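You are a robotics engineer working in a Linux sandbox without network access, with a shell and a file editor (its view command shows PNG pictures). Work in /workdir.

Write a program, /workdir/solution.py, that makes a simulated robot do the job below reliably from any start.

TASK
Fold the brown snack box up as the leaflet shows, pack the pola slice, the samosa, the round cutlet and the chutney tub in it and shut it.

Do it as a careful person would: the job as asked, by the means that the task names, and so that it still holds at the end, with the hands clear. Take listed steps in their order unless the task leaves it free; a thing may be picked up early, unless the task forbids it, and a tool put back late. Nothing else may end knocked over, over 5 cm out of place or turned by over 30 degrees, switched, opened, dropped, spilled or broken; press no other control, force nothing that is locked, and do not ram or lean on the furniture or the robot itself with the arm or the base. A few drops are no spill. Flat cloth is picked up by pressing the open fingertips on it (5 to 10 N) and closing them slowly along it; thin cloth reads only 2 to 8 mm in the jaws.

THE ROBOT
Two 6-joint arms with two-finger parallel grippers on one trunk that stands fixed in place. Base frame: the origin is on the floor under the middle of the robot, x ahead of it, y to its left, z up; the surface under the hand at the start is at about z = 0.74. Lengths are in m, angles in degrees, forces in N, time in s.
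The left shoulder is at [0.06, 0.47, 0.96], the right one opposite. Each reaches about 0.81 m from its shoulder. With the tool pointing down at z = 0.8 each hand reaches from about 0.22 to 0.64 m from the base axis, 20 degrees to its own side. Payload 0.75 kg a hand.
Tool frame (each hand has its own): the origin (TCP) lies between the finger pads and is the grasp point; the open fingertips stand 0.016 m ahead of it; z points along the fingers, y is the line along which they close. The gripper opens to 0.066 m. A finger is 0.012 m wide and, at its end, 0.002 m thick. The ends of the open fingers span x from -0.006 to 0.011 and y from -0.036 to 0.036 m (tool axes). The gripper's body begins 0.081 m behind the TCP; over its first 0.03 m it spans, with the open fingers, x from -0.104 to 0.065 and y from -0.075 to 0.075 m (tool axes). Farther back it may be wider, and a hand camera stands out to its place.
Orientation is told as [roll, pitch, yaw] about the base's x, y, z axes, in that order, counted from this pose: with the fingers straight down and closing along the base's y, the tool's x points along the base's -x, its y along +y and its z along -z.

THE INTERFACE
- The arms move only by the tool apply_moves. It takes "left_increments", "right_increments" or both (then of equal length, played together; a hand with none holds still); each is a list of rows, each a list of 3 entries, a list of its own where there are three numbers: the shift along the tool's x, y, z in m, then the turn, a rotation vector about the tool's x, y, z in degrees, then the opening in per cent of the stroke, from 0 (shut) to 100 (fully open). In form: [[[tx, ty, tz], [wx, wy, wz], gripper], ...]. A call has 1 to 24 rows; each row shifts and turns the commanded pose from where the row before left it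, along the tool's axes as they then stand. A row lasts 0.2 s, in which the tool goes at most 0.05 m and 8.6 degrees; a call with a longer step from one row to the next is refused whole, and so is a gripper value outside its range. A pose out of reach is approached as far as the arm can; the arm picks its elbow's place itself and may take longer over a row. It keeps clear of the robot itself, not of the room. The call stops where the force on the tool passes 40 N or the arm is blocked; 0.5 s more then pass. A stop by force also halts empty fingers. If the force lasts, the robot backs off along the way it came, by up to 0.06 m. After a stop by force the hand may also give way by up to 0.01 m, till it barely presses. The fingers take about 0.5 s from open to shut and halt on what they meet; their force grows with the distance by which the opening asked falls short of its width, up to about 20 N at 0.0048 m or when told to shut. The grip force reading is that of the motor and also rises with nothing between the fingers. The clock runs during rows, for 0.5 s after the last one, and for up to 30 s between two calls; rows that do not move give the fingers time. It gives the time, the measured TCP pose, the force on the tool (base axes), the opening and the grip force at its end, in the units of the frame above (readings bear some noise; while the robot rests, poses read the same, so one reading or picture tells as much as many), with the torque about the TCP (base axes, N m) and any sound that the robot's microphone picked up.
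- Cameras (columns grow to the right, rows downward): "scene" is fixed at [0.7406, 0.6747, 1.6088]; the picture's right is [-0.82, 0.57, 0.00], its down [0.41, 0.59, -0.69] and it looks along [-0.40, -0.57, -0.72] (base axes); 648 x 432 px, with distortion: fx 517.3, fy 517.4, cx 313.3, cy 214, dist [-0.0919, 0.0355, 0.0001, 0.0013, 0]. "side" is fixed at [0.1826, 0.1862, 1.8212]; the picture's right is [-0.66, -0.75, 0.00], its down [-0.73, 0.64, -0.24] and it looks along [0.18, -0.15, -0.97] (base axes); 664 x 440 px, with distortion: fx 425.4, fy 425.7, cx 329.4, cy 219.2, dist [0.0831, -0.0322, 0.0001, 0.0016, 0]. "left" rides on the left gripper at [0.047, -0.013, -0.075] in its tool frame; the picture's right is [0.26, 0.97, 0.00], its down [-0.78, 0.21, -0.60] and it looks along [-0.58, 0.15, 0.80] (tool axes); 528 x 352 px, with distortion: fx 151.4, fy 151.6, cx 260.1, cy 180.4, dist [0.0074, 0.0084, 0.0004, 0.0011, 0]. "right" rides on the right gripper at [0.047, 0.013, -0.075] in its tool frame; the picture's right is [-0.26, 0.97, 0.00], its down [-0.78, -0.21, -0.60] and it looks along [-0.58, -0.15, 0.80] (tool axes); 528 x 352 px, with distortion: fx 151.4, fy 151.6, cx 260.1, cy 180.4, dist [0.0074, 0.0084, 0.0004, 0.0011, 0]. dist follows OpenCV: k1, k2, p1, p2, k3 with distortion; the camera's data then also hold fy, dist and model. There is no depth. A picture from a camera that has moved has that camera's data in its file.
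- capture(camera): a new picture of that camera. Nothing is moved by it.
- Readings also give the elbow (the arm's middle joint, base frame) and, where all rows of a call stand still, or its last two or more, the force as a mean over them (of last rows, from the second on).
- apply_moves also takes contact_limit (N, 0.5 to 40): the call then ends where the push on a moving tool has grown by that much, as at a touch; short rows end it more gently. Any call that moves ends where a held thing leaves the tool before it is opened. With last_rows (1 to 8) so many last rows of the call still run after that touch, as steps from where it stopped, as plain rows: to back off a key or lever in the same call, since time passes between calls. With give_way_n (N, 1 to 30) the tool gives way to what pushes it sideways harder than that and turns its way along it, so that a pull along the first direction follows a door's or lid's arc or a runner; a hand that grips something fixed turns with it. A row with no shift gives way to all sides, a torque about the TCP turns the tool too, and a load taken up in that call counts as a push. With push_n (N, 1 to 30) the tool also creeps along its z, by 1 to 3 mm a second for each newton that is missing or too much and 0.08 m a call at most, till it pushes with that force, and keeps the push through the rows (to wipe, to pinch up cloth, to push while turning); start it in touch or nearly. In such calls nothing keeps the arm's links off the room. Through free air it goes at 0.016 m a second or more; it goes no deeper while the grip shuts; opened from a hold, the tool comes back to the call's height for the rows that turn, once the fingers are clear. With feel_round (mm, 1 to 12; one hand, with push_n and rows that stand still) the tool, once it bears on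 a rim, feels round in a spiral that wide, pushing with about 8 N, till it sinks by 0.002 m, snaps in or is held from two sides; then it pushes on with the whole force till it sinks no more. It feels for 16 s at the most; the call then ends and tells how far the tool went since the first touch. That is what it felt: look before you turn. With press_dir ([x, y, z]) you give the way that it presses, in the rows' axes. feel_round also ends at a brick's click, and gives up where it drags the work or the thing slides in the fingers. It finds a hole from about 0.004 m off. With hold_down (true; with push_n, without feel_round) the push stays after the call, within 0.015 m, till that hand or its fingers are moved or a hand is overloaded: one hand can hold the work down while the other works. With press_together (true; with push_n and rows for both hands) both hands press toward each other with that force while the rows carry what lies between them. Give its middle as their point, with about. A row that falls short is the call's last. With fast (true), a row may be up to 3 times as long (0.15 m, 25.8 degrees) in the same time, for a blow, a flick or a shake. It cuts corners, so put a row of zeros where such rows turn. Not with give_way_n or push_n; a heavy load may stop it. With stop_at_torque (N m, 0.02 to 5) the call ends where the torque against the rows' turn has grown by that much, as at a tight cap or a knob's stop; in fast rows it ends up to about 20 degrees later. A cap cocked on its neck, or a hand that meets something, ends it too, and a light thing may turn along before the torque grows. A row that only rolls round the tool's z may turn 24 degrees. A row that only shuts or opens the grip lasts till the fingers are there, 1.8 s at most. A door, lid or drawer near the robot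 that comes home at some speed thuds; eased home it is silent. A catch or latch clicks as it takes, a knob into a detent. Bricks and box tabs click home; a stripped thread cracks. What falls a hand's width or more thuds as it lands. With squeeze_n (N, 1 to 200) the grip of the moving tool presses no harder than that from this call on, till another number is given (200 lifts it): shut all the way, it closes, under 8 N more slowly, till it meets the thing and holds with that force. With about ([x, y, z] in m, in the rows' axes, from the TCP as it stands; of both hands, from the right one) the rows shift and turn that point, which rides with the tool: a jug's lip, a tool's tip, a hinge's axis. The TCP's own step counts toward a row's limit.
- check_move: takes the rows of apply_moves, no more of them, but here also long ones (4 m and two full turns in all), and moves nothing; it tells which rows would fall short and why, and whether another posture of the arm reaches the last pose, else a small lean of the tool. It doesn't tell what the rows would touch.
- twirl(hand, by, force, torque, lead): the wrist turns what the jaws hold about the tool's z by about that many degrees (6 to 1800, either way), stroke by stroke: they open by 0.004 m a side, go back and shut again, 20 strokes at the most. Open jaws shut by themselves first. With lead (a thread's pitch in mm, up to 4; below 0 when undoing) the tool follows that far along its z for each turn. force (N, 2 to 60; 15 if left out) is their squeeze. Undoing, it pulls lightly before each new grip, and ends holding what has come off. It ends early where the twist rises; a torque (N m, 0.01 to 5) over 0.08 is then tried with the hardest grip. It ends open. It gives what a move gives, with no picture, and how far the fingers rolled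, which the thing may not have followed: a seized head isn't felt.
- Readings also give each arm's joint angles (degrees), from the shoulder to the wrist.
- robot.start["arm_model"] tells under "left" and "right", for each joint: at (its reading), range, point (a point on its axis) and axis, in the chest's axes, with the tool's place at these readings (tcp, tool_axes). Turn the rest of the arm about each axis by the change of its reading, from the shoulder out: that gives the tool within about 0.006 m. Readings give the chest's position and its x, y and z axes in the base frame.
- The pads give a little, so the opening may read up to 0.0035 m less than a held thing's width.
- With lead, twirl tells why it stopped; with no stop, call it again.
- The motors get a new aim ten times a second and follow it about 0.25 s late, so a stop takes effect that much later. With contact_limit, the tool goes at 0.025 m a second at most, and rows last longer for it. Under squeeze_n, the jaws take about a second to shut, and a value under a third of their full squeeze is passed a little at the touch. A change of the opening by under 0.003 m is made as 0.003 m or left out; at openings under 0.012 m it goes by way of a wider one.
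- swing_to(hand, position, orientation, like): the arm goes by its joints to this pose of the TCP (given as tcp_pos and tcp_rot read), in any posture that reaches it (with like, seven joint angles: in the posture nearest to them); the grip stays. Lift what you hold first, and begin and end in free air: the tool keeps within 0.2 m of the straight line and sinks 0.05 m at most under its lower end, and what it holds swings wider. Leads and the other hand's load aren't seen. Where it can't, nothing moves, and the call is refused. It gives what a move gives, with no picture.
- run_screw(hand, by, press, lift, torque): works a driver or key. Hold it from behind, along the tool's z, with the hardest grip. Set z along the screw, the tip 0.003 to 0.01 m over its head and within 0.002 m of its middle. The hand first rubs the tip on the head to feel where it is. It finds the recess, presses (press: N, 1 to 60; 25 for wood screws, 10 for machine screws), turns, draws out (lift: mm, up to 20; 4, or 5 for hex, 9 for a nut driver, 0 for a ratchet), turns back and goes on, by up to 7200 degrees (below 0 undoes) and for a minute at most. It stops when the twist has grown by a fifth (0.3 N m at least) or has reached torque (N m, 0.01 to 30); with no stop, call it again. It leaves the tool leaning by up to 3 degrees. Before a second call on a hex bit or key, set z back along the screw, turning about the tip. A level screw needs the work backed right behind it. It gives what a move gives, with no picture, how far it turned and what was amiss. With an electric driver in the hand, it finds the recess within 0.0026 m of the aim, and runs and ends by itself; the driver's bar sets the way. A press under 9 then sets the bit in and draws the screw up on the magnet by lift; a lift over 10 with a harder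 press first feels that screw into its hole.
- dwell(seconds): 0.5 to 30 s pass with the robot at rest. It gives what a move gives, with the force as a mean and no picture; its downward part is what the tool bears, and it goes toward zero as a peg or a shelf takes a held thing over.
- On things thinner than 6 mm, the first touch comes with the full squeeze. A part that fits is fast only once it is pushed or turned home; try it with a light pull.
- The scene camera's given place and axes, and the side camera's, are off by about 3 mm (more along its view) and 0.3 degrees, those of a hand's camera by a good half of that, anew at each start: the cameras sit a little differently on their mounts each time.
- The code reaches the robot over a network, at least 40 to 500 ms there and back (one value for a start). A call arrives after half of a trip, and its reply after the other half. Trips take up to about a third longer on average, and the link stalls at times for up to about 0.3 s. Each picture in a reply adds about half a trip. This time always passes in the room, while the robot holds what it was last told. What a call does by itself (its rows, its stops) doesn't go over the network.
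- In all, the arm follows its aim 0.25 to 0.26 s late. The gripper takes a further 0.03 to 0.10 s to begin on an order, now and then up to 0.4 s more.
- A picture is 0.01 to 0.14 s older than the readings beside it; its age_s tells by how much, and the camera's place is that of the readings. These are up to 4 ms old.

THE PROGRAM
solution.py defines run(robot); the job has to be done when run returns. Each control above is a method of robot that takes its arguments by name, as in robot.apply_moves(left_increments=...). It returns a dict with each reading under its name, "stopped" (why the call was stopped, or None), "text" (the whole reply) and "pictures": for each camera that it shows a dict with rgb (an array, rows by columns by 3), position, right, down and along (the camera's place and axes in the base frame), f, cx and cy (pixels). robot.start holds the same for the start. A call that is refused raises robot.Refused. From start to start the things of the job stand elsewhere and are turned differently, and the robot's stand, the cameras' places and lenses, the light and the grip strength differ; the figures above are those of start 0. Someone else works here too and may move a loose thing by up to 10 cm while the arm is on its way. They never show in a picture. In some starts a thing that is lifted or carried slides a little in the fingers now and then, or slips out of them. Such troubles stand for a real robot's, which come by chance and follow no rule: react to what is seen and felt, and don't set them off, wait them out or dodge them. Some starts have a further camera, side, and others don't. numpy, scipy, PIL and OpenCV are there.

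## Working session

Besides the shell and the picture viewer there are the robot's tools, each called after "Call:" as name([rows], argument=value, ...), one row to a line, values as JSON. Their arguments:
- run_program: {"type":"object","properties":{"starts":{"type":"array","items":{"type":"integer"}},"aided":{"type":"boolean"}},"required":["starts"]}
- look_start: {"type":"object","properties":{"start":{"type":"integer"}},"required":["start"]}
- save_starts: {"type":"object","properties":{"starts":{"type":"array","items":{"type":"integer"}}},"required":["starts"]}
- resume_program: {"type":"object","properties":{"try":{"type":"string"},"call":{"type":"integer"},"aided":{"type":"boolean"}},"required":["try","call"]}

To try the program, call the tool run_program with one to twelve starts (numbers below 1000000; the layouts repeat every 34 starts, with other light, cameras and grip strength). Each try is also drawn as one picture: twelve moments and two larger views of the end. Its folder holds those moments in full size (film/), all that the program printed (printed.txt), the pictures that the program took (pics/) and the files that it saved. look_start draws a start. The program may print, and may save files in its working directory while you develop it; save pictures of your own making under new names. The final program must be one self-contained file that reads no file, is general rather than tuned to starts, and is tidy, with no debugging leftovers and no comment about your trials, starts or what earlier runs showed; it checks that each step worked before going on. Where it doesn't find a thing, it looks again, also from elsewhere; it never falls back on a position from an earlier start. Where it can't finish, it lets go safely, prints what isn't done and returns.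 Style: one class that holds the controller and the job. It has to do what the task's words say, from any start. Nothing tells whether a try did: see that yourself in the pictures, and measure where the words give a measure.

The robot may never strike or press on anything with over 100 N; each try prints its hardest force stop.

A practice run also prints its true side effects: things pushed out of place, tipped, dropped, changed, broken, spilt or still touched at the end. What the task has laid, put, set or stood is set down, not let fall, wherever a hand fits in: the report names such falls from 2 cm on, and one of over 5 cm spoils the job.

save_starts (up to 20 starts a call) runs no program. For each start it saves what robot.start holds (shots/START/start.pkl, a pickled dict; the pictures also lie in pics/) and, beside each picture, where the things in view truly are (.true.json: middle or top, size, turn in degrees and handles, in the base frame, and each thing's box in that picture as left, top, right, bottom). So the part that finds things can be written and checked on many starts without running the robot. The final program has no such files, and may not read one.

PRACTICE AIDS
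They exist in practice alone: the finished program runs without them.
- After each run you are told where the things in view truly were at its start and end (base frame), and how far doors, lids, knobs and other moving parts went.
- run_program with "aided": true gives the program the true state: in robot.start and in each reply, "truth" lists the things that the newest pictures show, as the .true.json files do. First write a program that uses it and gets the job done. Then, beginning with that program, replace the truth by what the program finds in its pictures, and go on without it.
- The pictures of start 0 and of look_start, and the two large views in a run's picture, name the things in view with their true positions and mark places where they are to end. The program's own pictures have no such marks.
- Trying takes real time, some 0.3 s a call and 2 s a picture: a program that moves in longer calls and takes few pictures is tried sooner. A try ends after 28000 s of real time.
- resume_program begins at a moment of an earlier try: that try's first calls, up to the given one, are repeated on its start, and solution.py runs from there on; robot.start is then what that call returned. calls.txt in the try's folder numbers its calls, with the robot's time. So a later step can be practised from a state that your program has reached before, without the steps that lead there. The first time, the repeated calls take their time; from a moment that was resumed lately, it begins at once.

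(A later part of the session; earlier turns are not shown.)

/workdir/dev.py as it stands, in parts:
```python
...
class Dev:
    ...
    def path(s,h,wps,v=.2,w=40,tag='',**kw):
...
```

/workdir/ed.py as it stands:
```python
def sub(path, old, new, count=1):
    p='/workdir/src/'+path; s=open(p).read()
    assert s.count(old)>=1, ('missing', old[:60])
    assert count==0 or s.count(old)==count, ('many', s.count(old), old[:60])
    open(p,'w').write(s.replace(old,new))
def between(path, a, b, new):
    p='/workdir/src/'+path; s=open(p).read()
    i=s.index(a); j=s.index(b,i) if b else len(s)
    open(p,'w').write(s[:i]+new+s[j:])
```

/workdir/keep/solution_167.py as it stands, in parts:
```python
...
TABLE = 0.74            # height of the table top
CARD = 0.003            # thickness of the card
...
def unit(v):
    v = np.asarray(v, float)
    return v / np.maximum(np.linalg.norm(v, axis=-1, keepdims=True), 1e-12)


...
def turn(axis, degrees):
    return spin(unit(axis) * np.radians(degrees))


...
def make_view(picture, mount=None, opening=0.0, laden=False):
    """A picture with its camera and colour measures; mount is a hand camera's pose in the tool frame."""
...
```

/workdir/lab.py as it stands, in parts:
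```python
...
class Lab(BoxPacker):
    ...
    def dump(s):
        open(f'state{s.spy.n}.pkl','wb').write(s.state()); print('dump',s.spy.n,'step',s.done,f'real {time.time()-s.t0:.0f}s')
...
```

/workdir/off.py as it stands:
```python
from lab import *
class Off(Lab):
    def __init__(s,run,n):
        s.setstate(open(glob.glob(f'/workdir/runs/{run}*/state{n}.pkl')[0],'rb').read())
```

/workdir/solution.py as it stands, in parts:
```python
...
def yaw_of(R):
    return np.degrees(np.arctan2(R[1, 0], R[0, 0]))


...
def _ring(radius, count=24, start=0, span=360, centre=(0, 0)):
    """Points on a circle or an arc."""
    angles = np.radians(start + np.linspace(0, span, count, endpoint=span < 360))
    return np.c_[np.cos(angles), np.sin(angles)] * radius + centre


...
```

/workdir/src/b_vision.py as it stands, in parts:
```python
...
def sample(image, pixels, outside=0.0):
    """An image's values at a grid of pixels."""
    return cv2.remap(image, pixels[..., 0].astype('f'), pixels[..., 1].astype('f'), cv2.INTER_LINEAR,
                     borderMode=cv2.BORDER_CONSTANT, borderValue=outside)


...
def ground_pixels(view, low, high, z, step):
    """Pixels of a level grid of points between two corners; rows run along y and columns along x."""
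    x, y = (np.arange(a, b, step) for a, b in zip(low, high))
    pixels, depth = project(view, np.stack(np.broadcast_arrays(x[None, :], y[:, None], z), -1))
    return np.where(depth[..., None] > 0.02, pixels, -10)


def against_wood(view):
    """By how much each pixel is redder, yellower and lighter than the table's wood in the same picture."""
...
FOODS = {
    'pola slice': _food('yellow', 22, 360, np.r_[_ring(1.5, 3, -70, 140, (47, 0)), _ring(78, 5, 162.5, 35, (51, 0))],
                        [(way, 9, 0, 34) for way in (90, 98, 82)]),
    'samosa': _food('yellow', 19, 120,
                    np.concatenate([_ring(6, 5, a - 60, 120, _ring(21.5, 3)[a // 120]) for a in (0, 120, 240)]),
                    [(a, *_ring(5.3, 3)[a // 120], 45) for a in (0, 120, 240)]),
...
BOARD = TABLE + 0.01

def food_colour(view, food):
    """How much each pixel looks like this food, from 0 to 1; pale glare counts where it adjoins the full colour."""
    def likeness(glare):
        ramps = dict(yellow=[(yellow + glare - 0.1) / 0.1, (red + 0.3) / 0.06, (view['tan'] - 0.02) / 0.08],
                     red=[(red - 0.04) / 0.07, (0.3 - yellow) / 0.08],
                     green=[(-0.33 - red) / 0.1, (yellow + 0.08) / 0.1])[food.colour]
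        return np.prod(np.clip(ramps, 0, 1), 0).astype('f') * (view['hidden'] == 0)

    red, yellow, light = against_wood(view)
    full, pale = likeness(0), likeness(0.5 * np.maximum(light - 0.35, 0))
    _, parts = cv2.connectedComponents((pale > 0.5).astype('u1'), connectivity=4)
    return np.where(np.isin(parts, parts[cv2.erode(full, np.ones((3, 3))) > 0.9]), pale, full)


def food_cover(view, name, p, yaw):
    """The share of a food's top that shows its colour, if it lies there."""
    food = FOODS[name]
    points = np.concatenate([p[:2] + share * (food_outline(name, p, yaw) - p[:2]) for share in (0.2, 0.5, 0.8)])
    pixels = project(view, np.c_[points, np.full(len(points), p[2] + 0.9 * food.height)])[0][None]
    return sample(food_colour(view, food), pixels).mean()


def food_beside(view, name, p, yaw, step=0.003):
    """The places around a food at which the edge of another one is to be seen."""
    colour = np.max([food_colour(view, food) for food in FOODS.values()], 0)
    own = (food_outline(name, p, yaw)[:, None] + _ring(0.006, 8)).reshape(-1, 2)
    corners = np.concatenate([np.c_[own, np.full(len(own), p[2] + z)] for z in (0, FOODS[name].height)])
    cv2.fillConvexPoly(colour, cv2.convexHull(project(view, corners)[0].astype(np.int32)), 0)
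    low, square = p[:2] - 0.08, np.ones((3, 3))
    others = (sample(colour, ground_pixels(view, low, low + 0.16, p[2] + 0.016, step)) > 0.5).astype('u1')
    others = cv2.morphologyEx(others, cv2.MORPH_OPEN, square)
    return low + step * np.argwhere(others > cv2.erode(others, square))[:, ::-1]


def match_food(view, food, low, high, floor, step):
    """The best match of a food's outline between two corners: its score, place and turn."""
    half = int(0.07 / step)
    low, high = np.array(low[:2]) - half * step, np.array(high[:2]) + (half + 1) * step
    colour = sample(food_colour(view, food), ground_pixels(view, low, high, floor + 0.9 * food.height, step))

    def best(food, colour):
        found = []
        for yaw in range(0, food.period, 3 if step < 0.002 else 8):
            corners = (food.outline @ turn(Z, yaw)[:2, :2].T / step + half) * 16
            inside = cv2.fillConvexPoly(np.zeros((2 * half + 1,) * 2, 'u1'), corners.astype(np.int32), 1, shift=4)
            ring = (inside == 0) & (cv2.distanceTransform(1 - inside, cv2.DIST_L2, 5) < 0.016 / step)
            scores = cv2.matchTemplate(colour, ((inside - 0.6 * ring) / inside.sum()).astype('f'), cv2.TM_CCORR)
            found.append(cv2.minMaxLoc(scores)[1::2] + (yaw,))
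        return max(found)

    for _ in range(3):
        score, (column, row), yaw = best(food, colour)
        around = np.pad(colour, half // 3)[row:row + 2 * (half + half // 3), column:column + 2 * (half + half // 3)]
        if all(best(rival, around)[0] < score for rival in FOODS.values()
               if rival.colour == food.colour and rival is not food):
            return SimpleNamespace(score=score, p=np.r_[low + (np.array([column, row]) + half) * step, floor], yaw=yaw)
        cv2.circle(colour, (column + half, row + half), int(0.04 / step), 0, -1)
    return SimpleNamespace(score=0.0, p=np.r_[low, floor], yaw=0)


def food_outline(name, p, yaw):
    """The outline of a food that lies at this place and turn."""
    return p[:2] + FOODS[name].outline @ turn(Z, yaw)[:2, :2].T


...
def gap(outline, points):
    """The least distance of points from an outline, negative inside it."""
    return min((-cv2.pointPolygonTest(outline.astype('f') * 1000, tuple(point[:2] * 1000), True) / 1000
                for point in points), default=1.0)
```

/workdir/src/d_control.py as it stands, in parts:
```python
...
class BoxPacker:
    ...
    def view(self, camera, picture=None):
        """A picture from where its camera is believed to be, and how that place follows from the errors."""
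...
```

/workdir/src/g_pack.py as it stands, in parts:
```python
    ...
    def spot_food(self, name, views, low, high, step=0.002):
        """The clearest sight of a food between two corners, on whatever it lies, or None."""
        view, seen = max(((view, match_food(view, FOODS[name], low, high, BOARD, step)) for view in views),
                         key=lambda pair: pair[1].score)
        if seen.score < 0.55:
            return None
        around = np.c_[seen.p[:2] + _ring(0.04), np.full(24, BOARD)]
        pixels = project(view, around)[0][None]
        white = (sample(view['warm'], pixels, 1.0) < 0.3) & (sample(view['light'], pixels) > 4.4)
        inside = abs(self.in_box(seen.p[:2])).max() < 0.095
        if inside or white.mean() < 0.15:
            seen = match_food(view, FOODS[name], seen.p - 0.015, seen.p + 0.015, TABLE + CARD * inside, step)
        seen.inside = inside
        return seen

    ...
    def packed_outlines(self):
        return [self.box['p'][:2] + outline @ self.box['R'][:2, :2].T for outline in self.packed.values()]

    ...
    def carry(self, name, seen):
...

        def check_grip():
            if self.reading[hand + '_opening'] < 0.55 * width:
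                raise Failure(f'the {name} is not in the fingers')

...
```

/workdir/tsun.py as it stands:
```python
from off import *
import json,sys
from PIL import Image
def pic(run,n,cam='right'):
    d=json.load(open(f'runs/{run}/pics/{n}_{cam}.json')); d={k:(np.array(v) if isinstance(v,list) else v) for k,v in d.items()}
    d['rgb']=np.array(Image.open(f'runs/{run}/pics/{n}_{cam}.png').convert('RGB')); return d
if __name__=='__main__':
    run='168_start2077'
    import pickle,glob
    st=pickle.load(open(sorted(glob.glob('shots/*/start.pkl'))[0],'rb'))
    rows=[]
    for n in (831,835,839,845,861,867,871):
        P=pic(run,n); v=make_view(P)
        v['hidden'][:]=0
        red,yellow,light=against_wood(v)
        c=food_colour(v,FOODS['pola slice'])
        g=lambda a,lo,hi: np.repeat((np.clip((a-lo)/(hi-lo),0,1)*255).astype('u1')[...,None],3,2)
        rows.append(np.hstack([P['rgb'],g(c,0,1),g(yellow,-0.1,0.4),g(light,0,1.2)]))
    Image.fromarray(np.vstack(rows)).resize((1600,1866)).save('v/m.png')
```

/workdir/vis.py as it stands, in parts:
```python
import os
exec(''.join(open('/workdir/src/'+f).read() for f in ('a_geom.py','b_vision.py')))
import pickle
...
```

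View /workdir/v/m.png

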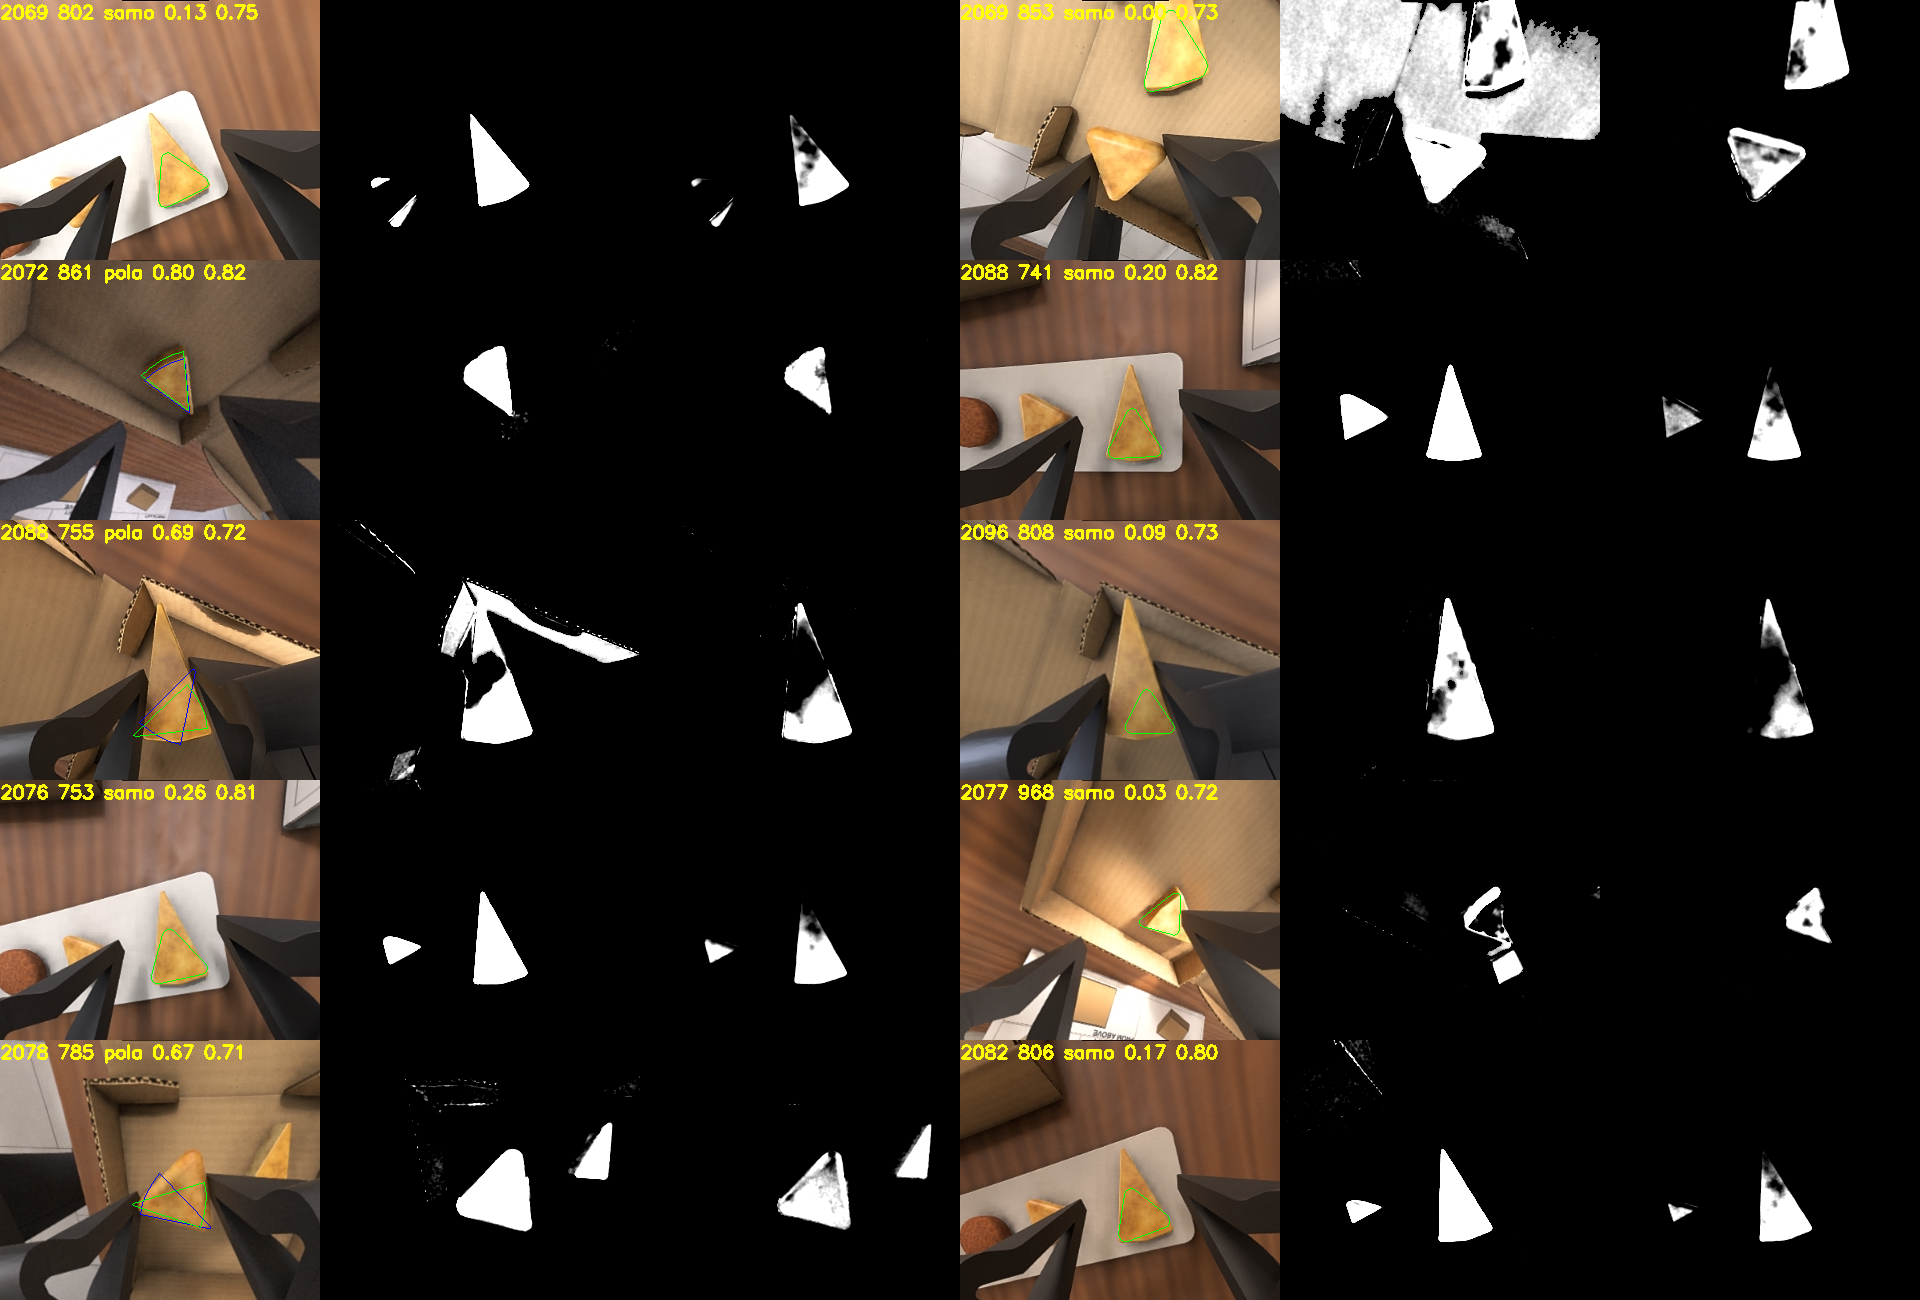

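```bash
cd /workdir; grep -n "food_colour" src/*.py; cat > p1.py <<'E'
import sys; sys.path.insert(0,'/workdir')
from ed import *
sub('b_vision.py', '''def food_colour(view, food):
    """How much each pixel looks like this food, from 0 to 1; pale glare counts where it adjoins the full colour."""
    def likeness(glare):
        ramps = dict(yellow=[(yellow + glare - 0.1) / 0.1, (red + 0.3) / 0.06, (view['tan'] - 0.02) / 0.08],
                     red=[(red - 0.04) / 0.07, (0.3 - yellow) / 0.08],
                     green=[(-0.33 - red) / 0.1, (yellow + 0.08) / 0.1])[food.colour]
        return np.prod(np.clip(ramps, 0, 1), 0).astype('f') * (view['hidden'] == 0)

    red, yellow, light = against_wood(view)
    full, pale = likeness(0), likeness(0.5 * np.maximum(light - 0.35, 0))
    _, parts = cv2.connectedComponents((pale > 0.5).astype('u1'), connectivity=4)
    return np.where(np.isin(parts, parts[cv2.erode(full, np.ones((3, 3))) > 0.9]), pale, full)
''', '''def food_colours(view, food):
    """Maps of how much each pixel looks like this food, from 0 to 1.

    Pastry may be overexposed, and it has a second map with the pale glare that adjoins its full colour."""
    def likeness(*ramps):
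        return np.prod(np.clip(ramps, 0, 1), 0).astype('f') * (view['hidden'] == 0)

    red, yellow, light = against_wood(view)
    if food.colour == 'red':
        return [likeness((red - 0.04) / 0.07, (0.3 - yellow) / 0.08)]
    if food.colour == 'green':
        return [likeness((-0.33 - red) / 0.1, (yellow + 0.08) / 0.1)]
    bright = likeness((yellow - red - 0.27) / 0.1, (view['warm'] - 0.25) / 0.1, (view['rgb'][..., 0] - 225) / 15,
                      (view['warm'] - view['tan']) / 0.06 + 1)
    full, pale = (np.maximum(bright, likeness((yellow + glare - 0.1) / 0.1, (red + 0.3) / 0.06,
                                              (view['tan'] - 0.02) / 0.08))
                  for glare in (0, 0.5 * np.maximum(light - 0.35, 0)))
    _, parts = cv2.connectedComponents((pale > 0.5).astype('u1'), connectivity=4)
    return [full, np.where(np.isin(parts, parts[cv2.erode(full, np.ones((3, 3))) > 0.9]), pale, full)]
''')
sub('b_vision.py', "    return sample(food_colour(view, food), pixels).mean()", "    return sample(food_colours(view, food)[-1], pixels).mean()")
sub('b_vision.py', "np.max([food_colour(view, food) for food in FOODS.values()], 0)", "np.max([food_colours(view, food)[-1] for food in FOODS.values()], 0)")
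sub('b_vision.py', '''    colour = sample(food_colour(view, food), ground_pixels(view, low, high, floor + 0.9 * food.height, step))

    def best(food, colour):
''', '''    pixels = ground_pixels(view, low, high, floor + 0.9 * food.height, step)
    colours = [sample(colour, pixels) for colour in food_colours(view, food)]

    def best(food, colours):
''')
sub('b_vision.py', '''            scores = cv2.matchTemplate(colour, ((inside - 0.6 * ring) / inside.sum()).astype('f'), cv2.TM_CCORR)
            found.append(cv2.minMaxLoc(scores)[1::2] + (yaw,))
''', '''            shape = ((inside - 0.6 * ring) / inside.sum()).astype('f')
            found += [cv2.minMaxLoc(cv2.matchTemplate(colour, shape, cv2.TM_CCORR))[1::2] + (yaw,)
                      for colour in colours]
''')
sub('b_vision.py', '''        score, (column, row), yaw = best(food, colour)
        around = np.pad(colour, half // 3)[row:row + 2 * (half + half // 3), column:column + 2 * (half + half // 3)]
''', '''        score, (column, row), yaw = best(food, colours)
        size = 2 * (half + half // 3)
        around = [np.pad(colour, half // 3)[row:row + size, column:column + size] for colour in colours]
''')
sub('b_vision.py', '''        cv2.circle(colour, (column + half, row + half), int(0.04 / step), 0, -1)
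''', '''        for colour in colours:
            cv2.circle(colour, (column + half, row + half), int(0.04 / step), 0, -1)
''')
E
python3 p1.py; cat build.py; head -20 lab.py
```

```text
src/b_vision.py:344:def food_colour(view, food):
src/b_vision.py:363:    return sample(food_colour(view, food), pixels).mean()
src/b_vision.py:368:    colour = np.max([food_colour(view, food) for food in FOODS.values()], 0)
src/b_vision.py:382:    colour = sample(food_colour(view, food), ground_pixels(view, low, high, floor + 0.9 * food.height, step))
import ast,glob,re,sys
src=''.join(open(f).read() for f in sorted(glob.glob('/workdir/src/[a-h]_*.py')))
drop=set()
for n in ast.walk(ast.parse(src)):
    if isinstance(n,ast.Expr) and isinstance(n.value,ast.Call) and isinstance(n.value.func,ast.Attribute) and n.value.func.attr in('trace','check','dump'):
        drop|=set(range(n.lineno,n.end_lineno+1))
out=''.join(l for i,l in enumerate(src.splitlines(True),1) if i not in drop)
compile(out,'s','exec')
assert not re.search(r'\bI\(|getattr\(self',out)
open(sys.argv[1] if len(sys.argv)>1 else '/workdir/solution.py','w').write(out)
print(len(out.splitlines()),'lines; longest',max(map(len,out.splitlines())))
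import os,sys,pickle,glob,time,traceback
exec(compile(''.join(open(f).read() for f in sorted(glob.glob('/workdir/src/[a-y]_*.py'))),'ALL','exec'))
np.set_printoptions(precision=4,suppress=True,linewidth=220)
TN={'front':'front wall','top':'wall top','inner':'inner wall','back':'back wall','lid':'lid','tuck':'lid flap','near side':'left side','far side':'right side','near front ear':'left front ear','far front ear':'right front ear','near back ear':'left back ear','far back ear':'right back ear','near wing':'left lid wing','far wing':'right lid wing'}
def I(v): return ','.join(str(int(round(x))) for x in v)
def short(k): return ''.join(w[0] for w in k.split()) if ' ' in k else k
def draw(view,box,scale=1):
    im=cv2.resize(view['rgb'].clip(0,255).astype('u1')[...,::-1],None,fx=scale,fy=scale,interpolation=cv2.INTER_CUBIC)
    r=visible_rims(view,panel_frames(box))
    if len(r['index']):
        off,cl=find_edges(view,r,3)
        for p,b,o,c in zip(r['pixel'],r['bare'],off,cl):
            col=((0,255,0) if b else (255,255,0)) if c>.3 and abs(o)<1.6 else (0,0,255)
            cv2.circle(im,tuple(np.round(((p+.5)*scale-.5)*16).astype(int)),int(14*scale**.5),col,-1,cv2.LINE_AA,4)
    cs,_=cv2.findContours(cv2.resize(view['hidden'],None,fx=scale,fy=scale).astype('u1'),0,2); cv2.drawContours(im,cs,-1,(255,0,255),1)
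    return im
class Spy:
    def __init__(s,robot):
        s.r=robot; s.start=robot.start; s.Refused=robot.Refused; s.T={}; s.n=0; s.up(robot.start); s.pics=[]
    def up(s,r):
```

```bash
cd /workdir; cat > tsun6.py <<'E'
from tsun import *
import glob,re,os,pickle,importlib.util
from multiprocessing import Pool
sp=importlib.util.spec_from_file_location('old','keep/solution_167.py'); O=importlib.util.module_from_spec(sp); sp.loader.exec_module(O)
def job(run):
    cv2.setNumThreads(1)
    ns=sorted(int(os.path.basename(f).split('_')[0]) for f in glob.glob(f'runs/{run}/pics/*_right.png'))
    ns=[n for n in ns if n>560][:60]
    out=[]
    for n in ns:
        P=pic(run,n); v=make_view(P)
        if not 0.87<v['position'][2]<0.96: continue
        a=v['axes'][2]; d=unit(a-0.35*v['axes'][1]); c=v['position']+d*(TABLE-v['position'][2])/d[2]
        for name in FOODS:
            r=[]
            for f,F in ((O.match_food,O.FOODS),(match_food,FOODS)):
                m=f(v,F[name],c-0.06,c+0.06,TABLE+0.005,0.003); r.append((m.score,m.p[:2],m.yaw))
            if max(r[0][0],r[1][0])>0.5: out.append((run,n,name,r))
    return out
if __name__=='__main__':
    runs=[os.path.basename(r) for r in sorted(glob.glob('runs/16[78]_start*'))]
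    res=sum(Pool(2).map(job,runs,1),[])
    pickle.dump(res,open('sun6.pkl','wb'))
    print(len(res))
    for name in FOODS:
        s=np.array([[r[0][0],r[1][0]] for *_,nm,r in res if nm==name]); print(name,len(s),np.percentile(s,[5,25,50,75],axis=0).T.round(2).tolist())
    for run,n,name,r in res:
        per=FOODS[name].period
        d=np.linalg.norm(r[0][1]-r[1][1])*1e3; dy=(r[0][2]-r[1][2]+per/2)%per-per/2
        if max(r[0][0],r[1][0])>.55 and (d>4.5 or abs(dy)>10 or min(r[0][0],r[1][0])<.55): print(run[9:],n,name[:4],f'{r[0][0]:.2f} {r[1][0]:.2f} d={d:.0f} dy={dy:.0f}')
E
time timeout 500 python3 tsun6.py
```

```text
506
pola slice 186 [[0.57, 0.67, 0.79, 0.89], [0.61, 0.7, 0.81, 0.9]]
samosa 109 [[0.35, 0.76, 0.82, 0.85], [0.57, 0.76, 0.82, 0.85]]
round cutlet 134 [[0.51, 0.62, 0.8, 0.86], [0.51, 0.62, 0.8, 0.86]]
chutney tub 77 [[0.56, 0.69, 0.78, 0.83], [0.56, 0.69, 0.78, 0.83]]
2066 854 pola 0.54 0.64 d=3 dy=0
2069 853 pola 0.62 0.68 d=9 dy=144
2069 853 samo 0.00 0.73 d=229 dy=-48
2071 833 pola 0.82 0.87 d=6 dy=-8
2088 755 pola 0.69 0.69 d=3 dy=-152
2088 755 samo 0.26 0.68 d=50 dy=16
2096 808 pola 0.69 0.70 d=52 dy=8
2075 810 pola 0.68 0.69 d=6 dy=-152
2076 764 pola 0.68 0.73 d=12 dy=-104
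2077 820 pola 0.61 0.61 d=57 dy=-168
2077 831 pola 0.60 0.79 d=83 dy=-64
2077 839 pola 0.57 0.72 d=58 dy=-64
2077 845 pola 0.66 0.84 d=59 dy=-56
2077 861 pola 0.58 0.71 d=75 dy=-168
2077 867 pola 0.67 0.82 d=59 dy=-56
2077 892 samo 0.31 0.68 d=15 dy=-32
2077 898 pola 0.58 0.72 d=77 dy=-168
2077 904 pola 0.66 0.84 d=60 dy=-56
2077 908 pola 0.60 0.59 d=7 dy=80
2077 934 pola 0.58 0.72 d=18 dy=-40
2077 940 pola 0.66 0.84 d=59 dy=-56
2077 948 samo 0.36 0.57 d=11 dy=-56
2077 968 pola 0.33 0.74 d=0 dy=0
2077 974 pola 0.00 0.69 d=178 dy=-88
2077 980 pola 0.65 0.80 d=57 dy=-56
2077 1007 samo 0.33 0.69 d=21 dy=-48
2077 1013 pola 0.00 0.71 d=180 dy=-88
2077 1019 pola 0.64 0.84 d=59 dy=-56
2077 1025 pola 0.61 0.60 d=7 dy=80
2077 1025 samo 0.41 0.56 d=12 dy=-48
2077 1050 pola 0.57 0.71 d=57 dy=-64
2077 1056 pola 0.67 0.85 d=59 dy=-56
2077 1063 samo 0.41 0.57 d=9 dy=-40
2084 778 pola 0.57 0.58 d=19 dy=152
real	1m32.422s
user	2m56.916s
sys	0m0.805s
```

```bash
cd /workdir; cat > p2.py <<'E'
import sys; sys.path.insert(0,'/workdir')
from ed import *
sub('b_vision.py', '''def match_food(view, food, low, high, floor, step):
    """The best match of a food's outline between two corners: its score, place and turn."""
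''', '''def match_food(view, food, low, high, floor, step, taken=()):
    """The best match of a food's outline between two corners, outside the taken outlines: score, place and turn."""
''')
sub('b_vision.py', '''    colours = [sample(colour, pixels) for colour in food_colours(view, food)]
''', '''    colours = [sample(colour, pixels) for colour in food_colours(view, food)]
    for outline in taken:
        for colour in colours:
            cv2.fillConvexPoly(colour, ((outline - low) / step).astype(np.int32), 0)
''')
sub('g_pack.py', '''        view, seen = max(((view, match_food(view, FOODS[name], low, high, BOARD, step)) for view in views),
''', '''        food, taken = FOODS[name], self.packed_outlines()
        view, seen = max(((view, match_food(view, food, low, high, BOARD, step, taken)) for view in views),
''')
sub('g_pack.py', "match_food(view, FOODS[name], seen.p - 0.015, seen.p + 0.015, TABLE + CARD * inside, step)", "match_food(view, food, seen.p - 0.015, seen.p + 0.015, TABLE + CARD * inside, step, taken)")
E
python3 p2.py; grep -n "def sample" -A6 src/b_vision.py; grep -n "match_food\|spot_food" src/*.py
cat > tsun7.py <<'E'
from tsun import *
import importlib.util,time
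sp=importlib.util.spec_from_file_location('old','keep/solution_167.py'); O=importlib.util.module_from_spec(sp); sp.loader.exec_module(O)
run='168_start2077'
tk=[food_outline('pola slice',np.array([.422,.073,0]),93)]
for n,cam in ((1011,'side'),(1010,'scene'),(1009,'right'),(1015,'right'),(1003,'right'),(804,'right'),(867,'right')):
    try: v=make_view(pic(run,n,cam))
    except Exception as e: print(e); continue
    o=[]
    for name in FOODS:
        t=time.time(); a=O.match_food(v,O.FOODS[name],(0.2,-0.55),(0.78,0.3),BOARD,.002); t1=time.time()
        b=match_food(v,FOODS[name],(0.2,-0.55),(0.78,0.3),BOARD,.002,tk*(name!='pola slice'))
        o.append(f'{name[:4]} {a.score:.2f}@{I(a.p[:2]*1e3)} {b.score:.2f}@{I(b.p[:2]*1e3)},{b.yaw} ({t1-t:.1f}/{time.time()-t1:.1f}s)')
    print(n,cam,' | '.join(o))
E
python3 tsun7.py
```

```text
49:def sample(image, pixels, outside=0.0):
50-    """An image's values at a grid of pixels."""
51-    return cv2.remap(image, pixels[..., 0].astype('f'), pixels[..., 1].astype('f'), cv2.INTER_LINEAR,
52-                     borderMode=cv2.BORDER_CONSTANT, borderValue=outside)
53-
54-
55-def pivot(view):
src/b_vision.py:385:def match_food(view, food, low, high, floor, step, taken=()):
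src/g_pack.py:3:    def spot_food(self, name, views, low, high, step=0.002):
src/g_pack.py:6:        view, seen = max(((view, match_food(view, food, low, high, BOARD, step, taken)) for view in views),
src/g_pack.py:15:            seen = match_food(view, food, seen.p - 0.015, seen.p + 0.015, TABLE + CARD * inside, step, taken)
src/g_pack.py:24:            if seen := self.spot_food(name, [view], point - 0.05, point + 0.05):
src/g_pack.py:36:            seen = self.spot_food(name, views, low, high)
src/g_pack.py:45:        again = steep and self.spot_food(name, [view], seen.p - 0.012, seen.p + 0.012, 0.001)
1011 side pola 0.54@434,0 0.71@424,62,88 (0.1/0.2s) | samo 0.00@130,-620 0.00@130,-620,0 (0.2/0.3s) | roun 0.47@500,-250 0.47@500,-250,0 (0.0/0.0s) | chut 0.91@580,-276 0.91@580,-276,0 (0.0/0.0s)
1010 scene pola 0.67@420,50 0.69@424,50,88 (0.1/0.1s) | samo 0.21@412,88 0.54@420,28,32 (0.2/0.1s) | roun 0.41@446,-384 0.41@446,-384,0 (0.0/0.0s) | chut 0.90@580,-284 0.90@580,-284,0 (0.0/0.0s)
1009 right pola 0.61@408,-30 0.61@408,-30,88 (0.1/0.3s) | samo 0.81@418,-238 0.86@418,-238,40 (0.1/0.1s) | roun 0.45@422,-314 0.45@422,-314,0 (0.0/0.0s) | chut 0.49@616,-436 0.49@616,-436,0 (0.0/0.0s)
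1015 right pola 0.27@514,-382 0.27@514,-382,136 (0.1/0.3s) | samo 0.50@426,18 0.51@426,18,80 (0.1/0.1s) | roun 0.78@498,-260 0.78@498,-260,0 (0.0/0.0s) | chut 0.91@576,-286 0.91@576,-286,0 (0.0/0.0s)
1003 right pola 0.61@446,112 0.79@412,38,88 (0.1/0.1s) | samo 0.53@432,-232 0.90@430,-234,40 (0.1/0.1s) | roun 0.64@502,-256 0.64@502,-256,0 (0.0/0.0s) | chut 0.74@586,-284 0.74@586,-284,0 (0.0/0.0s)
804 right pola 0.76@344,-196 0.92@344,-196,256 (0.1/0.1s) | samo 0.00@130,-620 0.00@130,-620,0 (0.2/0.3s) | roun 0.47@536,-344 0.47@536,-344,0 (0.0/0.0s) | chut 0.41@546,-386 0.41@546,-386,0 (0.0/0.0s)
867 right pola 0.65@436,-2 0.83@420,52,88 (0.1/0.1s) | samo 0.00@130,-620 0.00@130,-620,0 (0.2/0.3s) | roun 0.12@520,114 0.12@520,114,0 (0.0/0.0s) | chut 0.03@578,-302 0.03@576,-300,0 (0.0/0.0s)
```

```bash
cd /workdir; cat > p3.py <<'E'
import sys; sys.path.insert(0,'/workdir')
from ed import *
sub('b_vision.py', '''    for outline in taken:
        for colour in colours:
            cv2.fillConvexPoly(colour, ((outline - low) / step).astype(np.int32), 0)
''', '')
sub('b_vision.py', '''        size = 2 * (half + half // 3)
''', '''        p, size = np.r_[low + (np.array([column, row]) + half) * step, floor], 2 * (half + half // 3)
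''')
sub('b_vision.py', '''        if all(best(rival, around)[0] < score for rival in FOODS.values()
               if rival.colour == food.colour and rival is not food):
            return SimpleNamespace(score=score, p=np.r_[low + (np.array([column, row]) + half) * step, floor], yaw=yaw)
''', '''        rivals = [rival for rival in FOODS.values() if rival.colour == food.colour and rival is not food]
        if all(gap(outline, [p]) > 0 for outline in taken) and all(best(rival, around)[0] < score for rival in rivals):
            return SimpleNamespace(score=score, p=p, yaw=yaw)
''')
E
python3 p3.py; python3 tsun7.py; sed -n '/^def food_colours/,/^def food_outline/p' src/b_vision.py; python3 build.py; python3 unused.py
```

```text
1011 side pola 0.54@434,0 0.71@424,62,88 (0.1/0.2s) | samo 0.00@130,-620 0.00@130,-620,0 (0.2/0.2s) | roun 0.47@500,-250 0.47@500,-250,0 (0.0/0.0s) | chut 0.91@580,-276 0.91@580,-276,0 (0.0/0.0s)
1010 scene pola 0.67@420,50 0.69@424,50,88 (0.1/0.2s) | samo 0.21@412,88 0.20@314,128,0 (0.2/0.3s) | roun 0.41@446,-384 0.41@446,-384,0 (0.0/0.0s) | chut 0.90@580,-284 0.90@580,-284,0 (0.0/0.0s)
1009 right pola 0.61@408,-30 0.61@408,-30,88 (0.1/0.3s) | samo 0.81@418,-238 0.86@418,-238,40 (0.1/0.1s) | roun 0.45@422,-314 0.45@422,-314,0 (0.0/0.0s) | chut 0.49@616,-436 0.49@616,-436,0 (0.0/0.0s)
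1015 right pola 0.27@514,-382 0.27@514,-382,136 (0.2/0.3s) | samo 0.50@426,18 0.51@426,18,80 (0.1/0.1s) | roun 0.78@498,-260 0.78@498,-260,0 (0.0/0.0s) | chut 0.91@576,-286 0.91@576,-286,0 (0.0/0.0s)
1003 right pola 0.61@446,112 0.79@412,38,88 (0.1/0.1s) | samo 0.53@432,-232 0.90@430,-234,40 (0.1/0.1s) | roun 0.64@502,-256 0.64@502,-256,0 (0.0/0.0s) | chut 0.74@586,-284 0.74@586,-284,0 (0.0/0.0s)
804 right pola 0.76@344,-196 0.92@344,-196,256 (0.1/0.1s) | samo 0.00@130,-620 0.00@130,-620,0 (0.2/0.3s) | roun 0.47@536,-344 0.47@536,-344,0 (0.0/0.0s) | chut 0.41@546,-386 0.41@546,-386,0 (0.0/0.0s)
867 right pola 0.65@436,-2 0.83@420,52,88 (0.1/0.2s) | samo 0.00@130,-620 0.00@130,-620,0 (0.2/0.3s) | roun 0.12@520,114 0.12@520,114,0 (0.0/0.0s) | chut 0.03@578,-302 0.03@578,-302,0 (0.0/0.0s)
def food_colours(view, food):
    """Maps of how much each pixel looks like this food, from 0 to 1.

    Pastry may be overexposed, and it has a second map with the pale glare that adjoins its full colour."""
    def likeness(*ramps):
        return np.prod(np.clip(ramps, 0, 1), 0).astype('f') * (view['hidden'] == 0)

    red, yellow, light = against_wood(view)
    if food.colour == 'red':
        return [likeness((red - 0.04) / 0.07, (0.3 - yellow) / 0.08)]
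    if food.colour == 'green':
        return [likeness((-0.33 - red) / 0.1, (yellow + 0.08) / 0.1)]
    bright = likeness((yellow - red - 0.27) / 0.1, (view['warm'] - 0.25) / 0.1, (view['rgb'][..., 0] - 225) / 15,
                      (view['warm'] - view['tan']) / 0.06 + 1)
    full, pale = (np.maximum(bright, likeness((yellow + glare - 0.1) / 0.1, (red + 0.3) / 0.06,
                                              (view['tan'] - 0.02) / 0.08))
                  for glare in (0, 0.5 * np.maximum(light - 0.35, 0)))
    _, parts = cv2.connectedComponents((pale > 0.5).astype('u1'), connectivity=4)
    return [full, np.where(np.isin(parts, parts[cv2.erode(full, np.ones((3, 3))) > 0.9]), pale, full)]


def food_cover(view, name, p, yaw):
    """The share of a food's top that shows its colour, if it lies there."""
    food = FOODS[name]
    points = np.concatenate([p[:2] + share * (food_outline(name, p, yaw) - p[:2]) for share in (0.2, 0.5, 0.8)])
    pixels = project(view, np.c_[points, np.full(len(points), p[2] + 0.9 * food.height)])[0][None]
    return sample(food_colours(view, food)[-1], pixels).mean()


def food_beside(view, name, p, yaw, step=0.003):
    """The places around a food at which the edge of another one is to be seen."""
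    colour = np.max([food_colours(view, food)[-1] for food in FOODS.values()], 0)
    own = (food_outline(name, p, yaw)[:, None] + _ring(0.006, 8)).reshape(-1, 2)
    corners = np.concatenate([np.c_[own, np.full(len(own), p[2] + z)] for z in (0, FOODS[name].height)])
    cv2.fillConvexPoly(colour, cv2.convexHull(project(view, corners)[0].astype(np.int32)), 0)
    low, square = p[:2] - 0.08, np.ones((3, 3))
    others = (sample(colour, ground_pixels(view, low, low + 0.16, p[2] + 0.016, step)) > 0.5).astype('u1')
    others = cv2.morphologyEx(others, cv2.MORPH_OPEN, square)
    return low + step * np.argwhere(others > cv2.erode(others, square))[:, ::-1]


def match_food(view, food, low, high, floor, step, taken=()):
    """The best match of a food's outline between two corners, outside the taken outlines: score, place and turn."""
    half = int(0.07 / step)
    low, high = np.array(low[:2]) - half * step, np.array(high[:2]) + (half + 1) * step
    pixels = ground_pixels(view, low, high, floor + 0.9 * food.height, step)
    colours = [sample(colour, pixels) for colour in food_colours(view, food)]

    def best(food, colours):
        found = []
        for yaw in range(0, food.period, 3 if step < 0.002 else 8):
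            corners = (food.outline @ turn(Z, yaw)[:2, :2].T / step + half) * 16
            inside = cv2.fillConvexPoly(np.zeros((2 * half + 1,) * 2, 'u1'), corners.astype(np.int32), 1, shift=4)
            ring = (inside == 0) & (cv2.distanceTransform(1 - inside, cv2.DIST_L2, 5) < 0.016 / step)
            shape = ((inside - 0.6 * ring) / inside.sum()).astype('f')
            found += [cv2.minMaxLoc(cv2.matchTemplate(colour, shape, cv2.TM_CCORR))[1::2] + (yaw,)
                      for colour in colours]
        return max(found)

    for _ in range(3):
        score, (column, row), yaw = best(food, colours)
        p, size = np.r_[low + (np.array([column, row]) + half) * step, floor], 2 * (half + half // 3)
        around = [np.pad(colour, half // 3)[row:row + size, column:column + size] for colour in colours]
        rivals = [rival for rival in FOODS.values() if rival.colour == food.colour and rival is not food]
        if all(gap(outline, [p]) > 0 for outline in taken) and all(best(rival, around)[0] < score for rival in rivals):
            return SimpleNamespace(score=score, p=p, yaw=yaw)
        for colour in colours:
            cv2.circle(colour, (column + half, row + half), int(0.04 / step), 0, -1)
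    return SimpleNamespace(score=0.0, p=np.r_[low, floor], yaw=0)


def food_outline(name, p, yaw):
2201 lines; longest 120
unused def run
unused def __init__
['unit', 'turn', 'rotvec', 'yaw_of', '__init__', 'follow', 'picture', 'packed_outlines', 'free_spots', 'raise_sides', 'turn_ears', 'crease_flange', 'raise_front', 'lock_front', 'fold_lid_flaps', 'raise_back', 'shut_lid', 'run']
[]
```

```bash
cd /workdir; grep -n "def _ring" -A5 src/*.py; grep -n "self.fallen\|self.packed\b" src/[cd]_*.py; grep -n "def at(" -A4 src/*.py; grep -n "fallen" lab.py | head
```

```text
src/b_vision.py:320:def _ring(radius, count=24, start=0, span=360, centre=(0, 0)):
src/b_vision.py-321-    """Points on a circle or an arc."""
src/b_vision.py-322-    angles = np.radians(start + np.linspace(0, span, count, endpoint=span < 360))
src/b_vision.py-323-    return np.c_[np.cos(angles), np.sin(angles)] * radius + centre
src/b_vision.py-324-
src/b_vision.py-325-
src/d_control.py:46:        self.packed = {}            # food -> its outline in the box's frame
src/d_control.py:49:        self.clicks, self.fallen = 0, False
src/d_control.py:356:    def at(self, *point):
src/d_control.py-357-        """A point of the box's frame (m, z from the table) in the base frame."""
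src/d_control.py-358-        return self.box['p'] + self.box['R'] @ (np.array(point) - CARD / 2 * Z)
src/d_control.py-359-
src/d_control.py-360-    # ------------------------------------------------------------ the work place
71:        s.fallen=False; s.__dict__.update(pickle.loads(b)); s.room=None
```

```bash
cd /workdir; sed -n 42,52p src/d_control.py; cat > p4.py <<'E'
import sys; sys.path.insert(0,'/workdir')
from ed import *
sub('d_control.py', "        self.clicks, self.fallen = 0, False\n", "        self.clicks, self.gripped, self.fallen = 0, None, False\n")
sub('g_pack.py', '''        """The clearest sight of a food between two corners, on whatever it lies, or None."""
        food, taken = FOODS[name], self.packed_outlines()
''', '''        """The clearest sight of a food between two corners, or None; in the box it can only be once it was gripped."""
        food, floor = FOODS[name], self.box['p'][:2] + _ring(0.12, 4, yaw_of(self.box['R']) + 45)
        taken = self.packed_outlines() if name == self.gripped else [floor]
''')
sub('g_pack.py', '''        check_grip()
        self.arms[hand].laden = True
''', '''        check_grip()
        self.gripped, self.arms[hand].laden = name, True
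''')
E
python3 p4.py; sed -i 's/s.fallen=False; s.__dict__/s.fallen=False; s.gripped=None; s.__dict__/' lab.py; python3 build.py; python3 unused.py; diff keep/solution_167.py solution.py | grep -c '^[<>]'; python3 -c "
import solution as S, numpy as np
f=np.array([.4,.03])+S._ring(0.12,4,45+10); print(f, S.gap(f,[np.array([.4,.03,0])]), S.gap(f,[np.array([.51,.03,0])]))"
```

```text
        self.fixed = {name: np.zeros(6) for name in ('scene', 'side') if name in robot.start['pictures']}
        self.doubt = np.diag(np.r_[np.zeros(BOX_SIZE), ARM_DOUBT, ARM_DOUBT, ([0.004] * 3 + [0.005] * 3) * 2] ** 2)
        self.box = self.table_edge = self.room = self.trouble = None
        self.unsure = {}            # crease -> the folds that it may have by now
        self.packed = {}            # food -> its outline in the box's frame
        self.failures = 0           # how often the present step has failed
        self.misses = 0             # how often a pose of it was out of reach
        self.clicks, self.fallen = 0, False
        self.note(robot.start)
        for arm in self.arms.values():
            arm.aim = arm.q
2202 lines; longest 120
unused def run
unused def __init__
['unit', 'turn', 'rotvec', 'yaw_of', '__init__', 'follow', 'picture', 'packed_outlines', 'free_spots', 'raise_sides', 'turn_ears', 'crease_flange', 'raise_front', 'lock_front', 'fold_lid_flaps', 'raise_back', 'shut_lid', 'run']
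[]
67
[[ 0.46882917  0.12829825]
 [ 0.30170175  0.09882917]
 [ 0.33117083 -0.06829825]
 [ 0.49829825 -0.03882917]] -0.0848528050996877 0.023476030785738327
```

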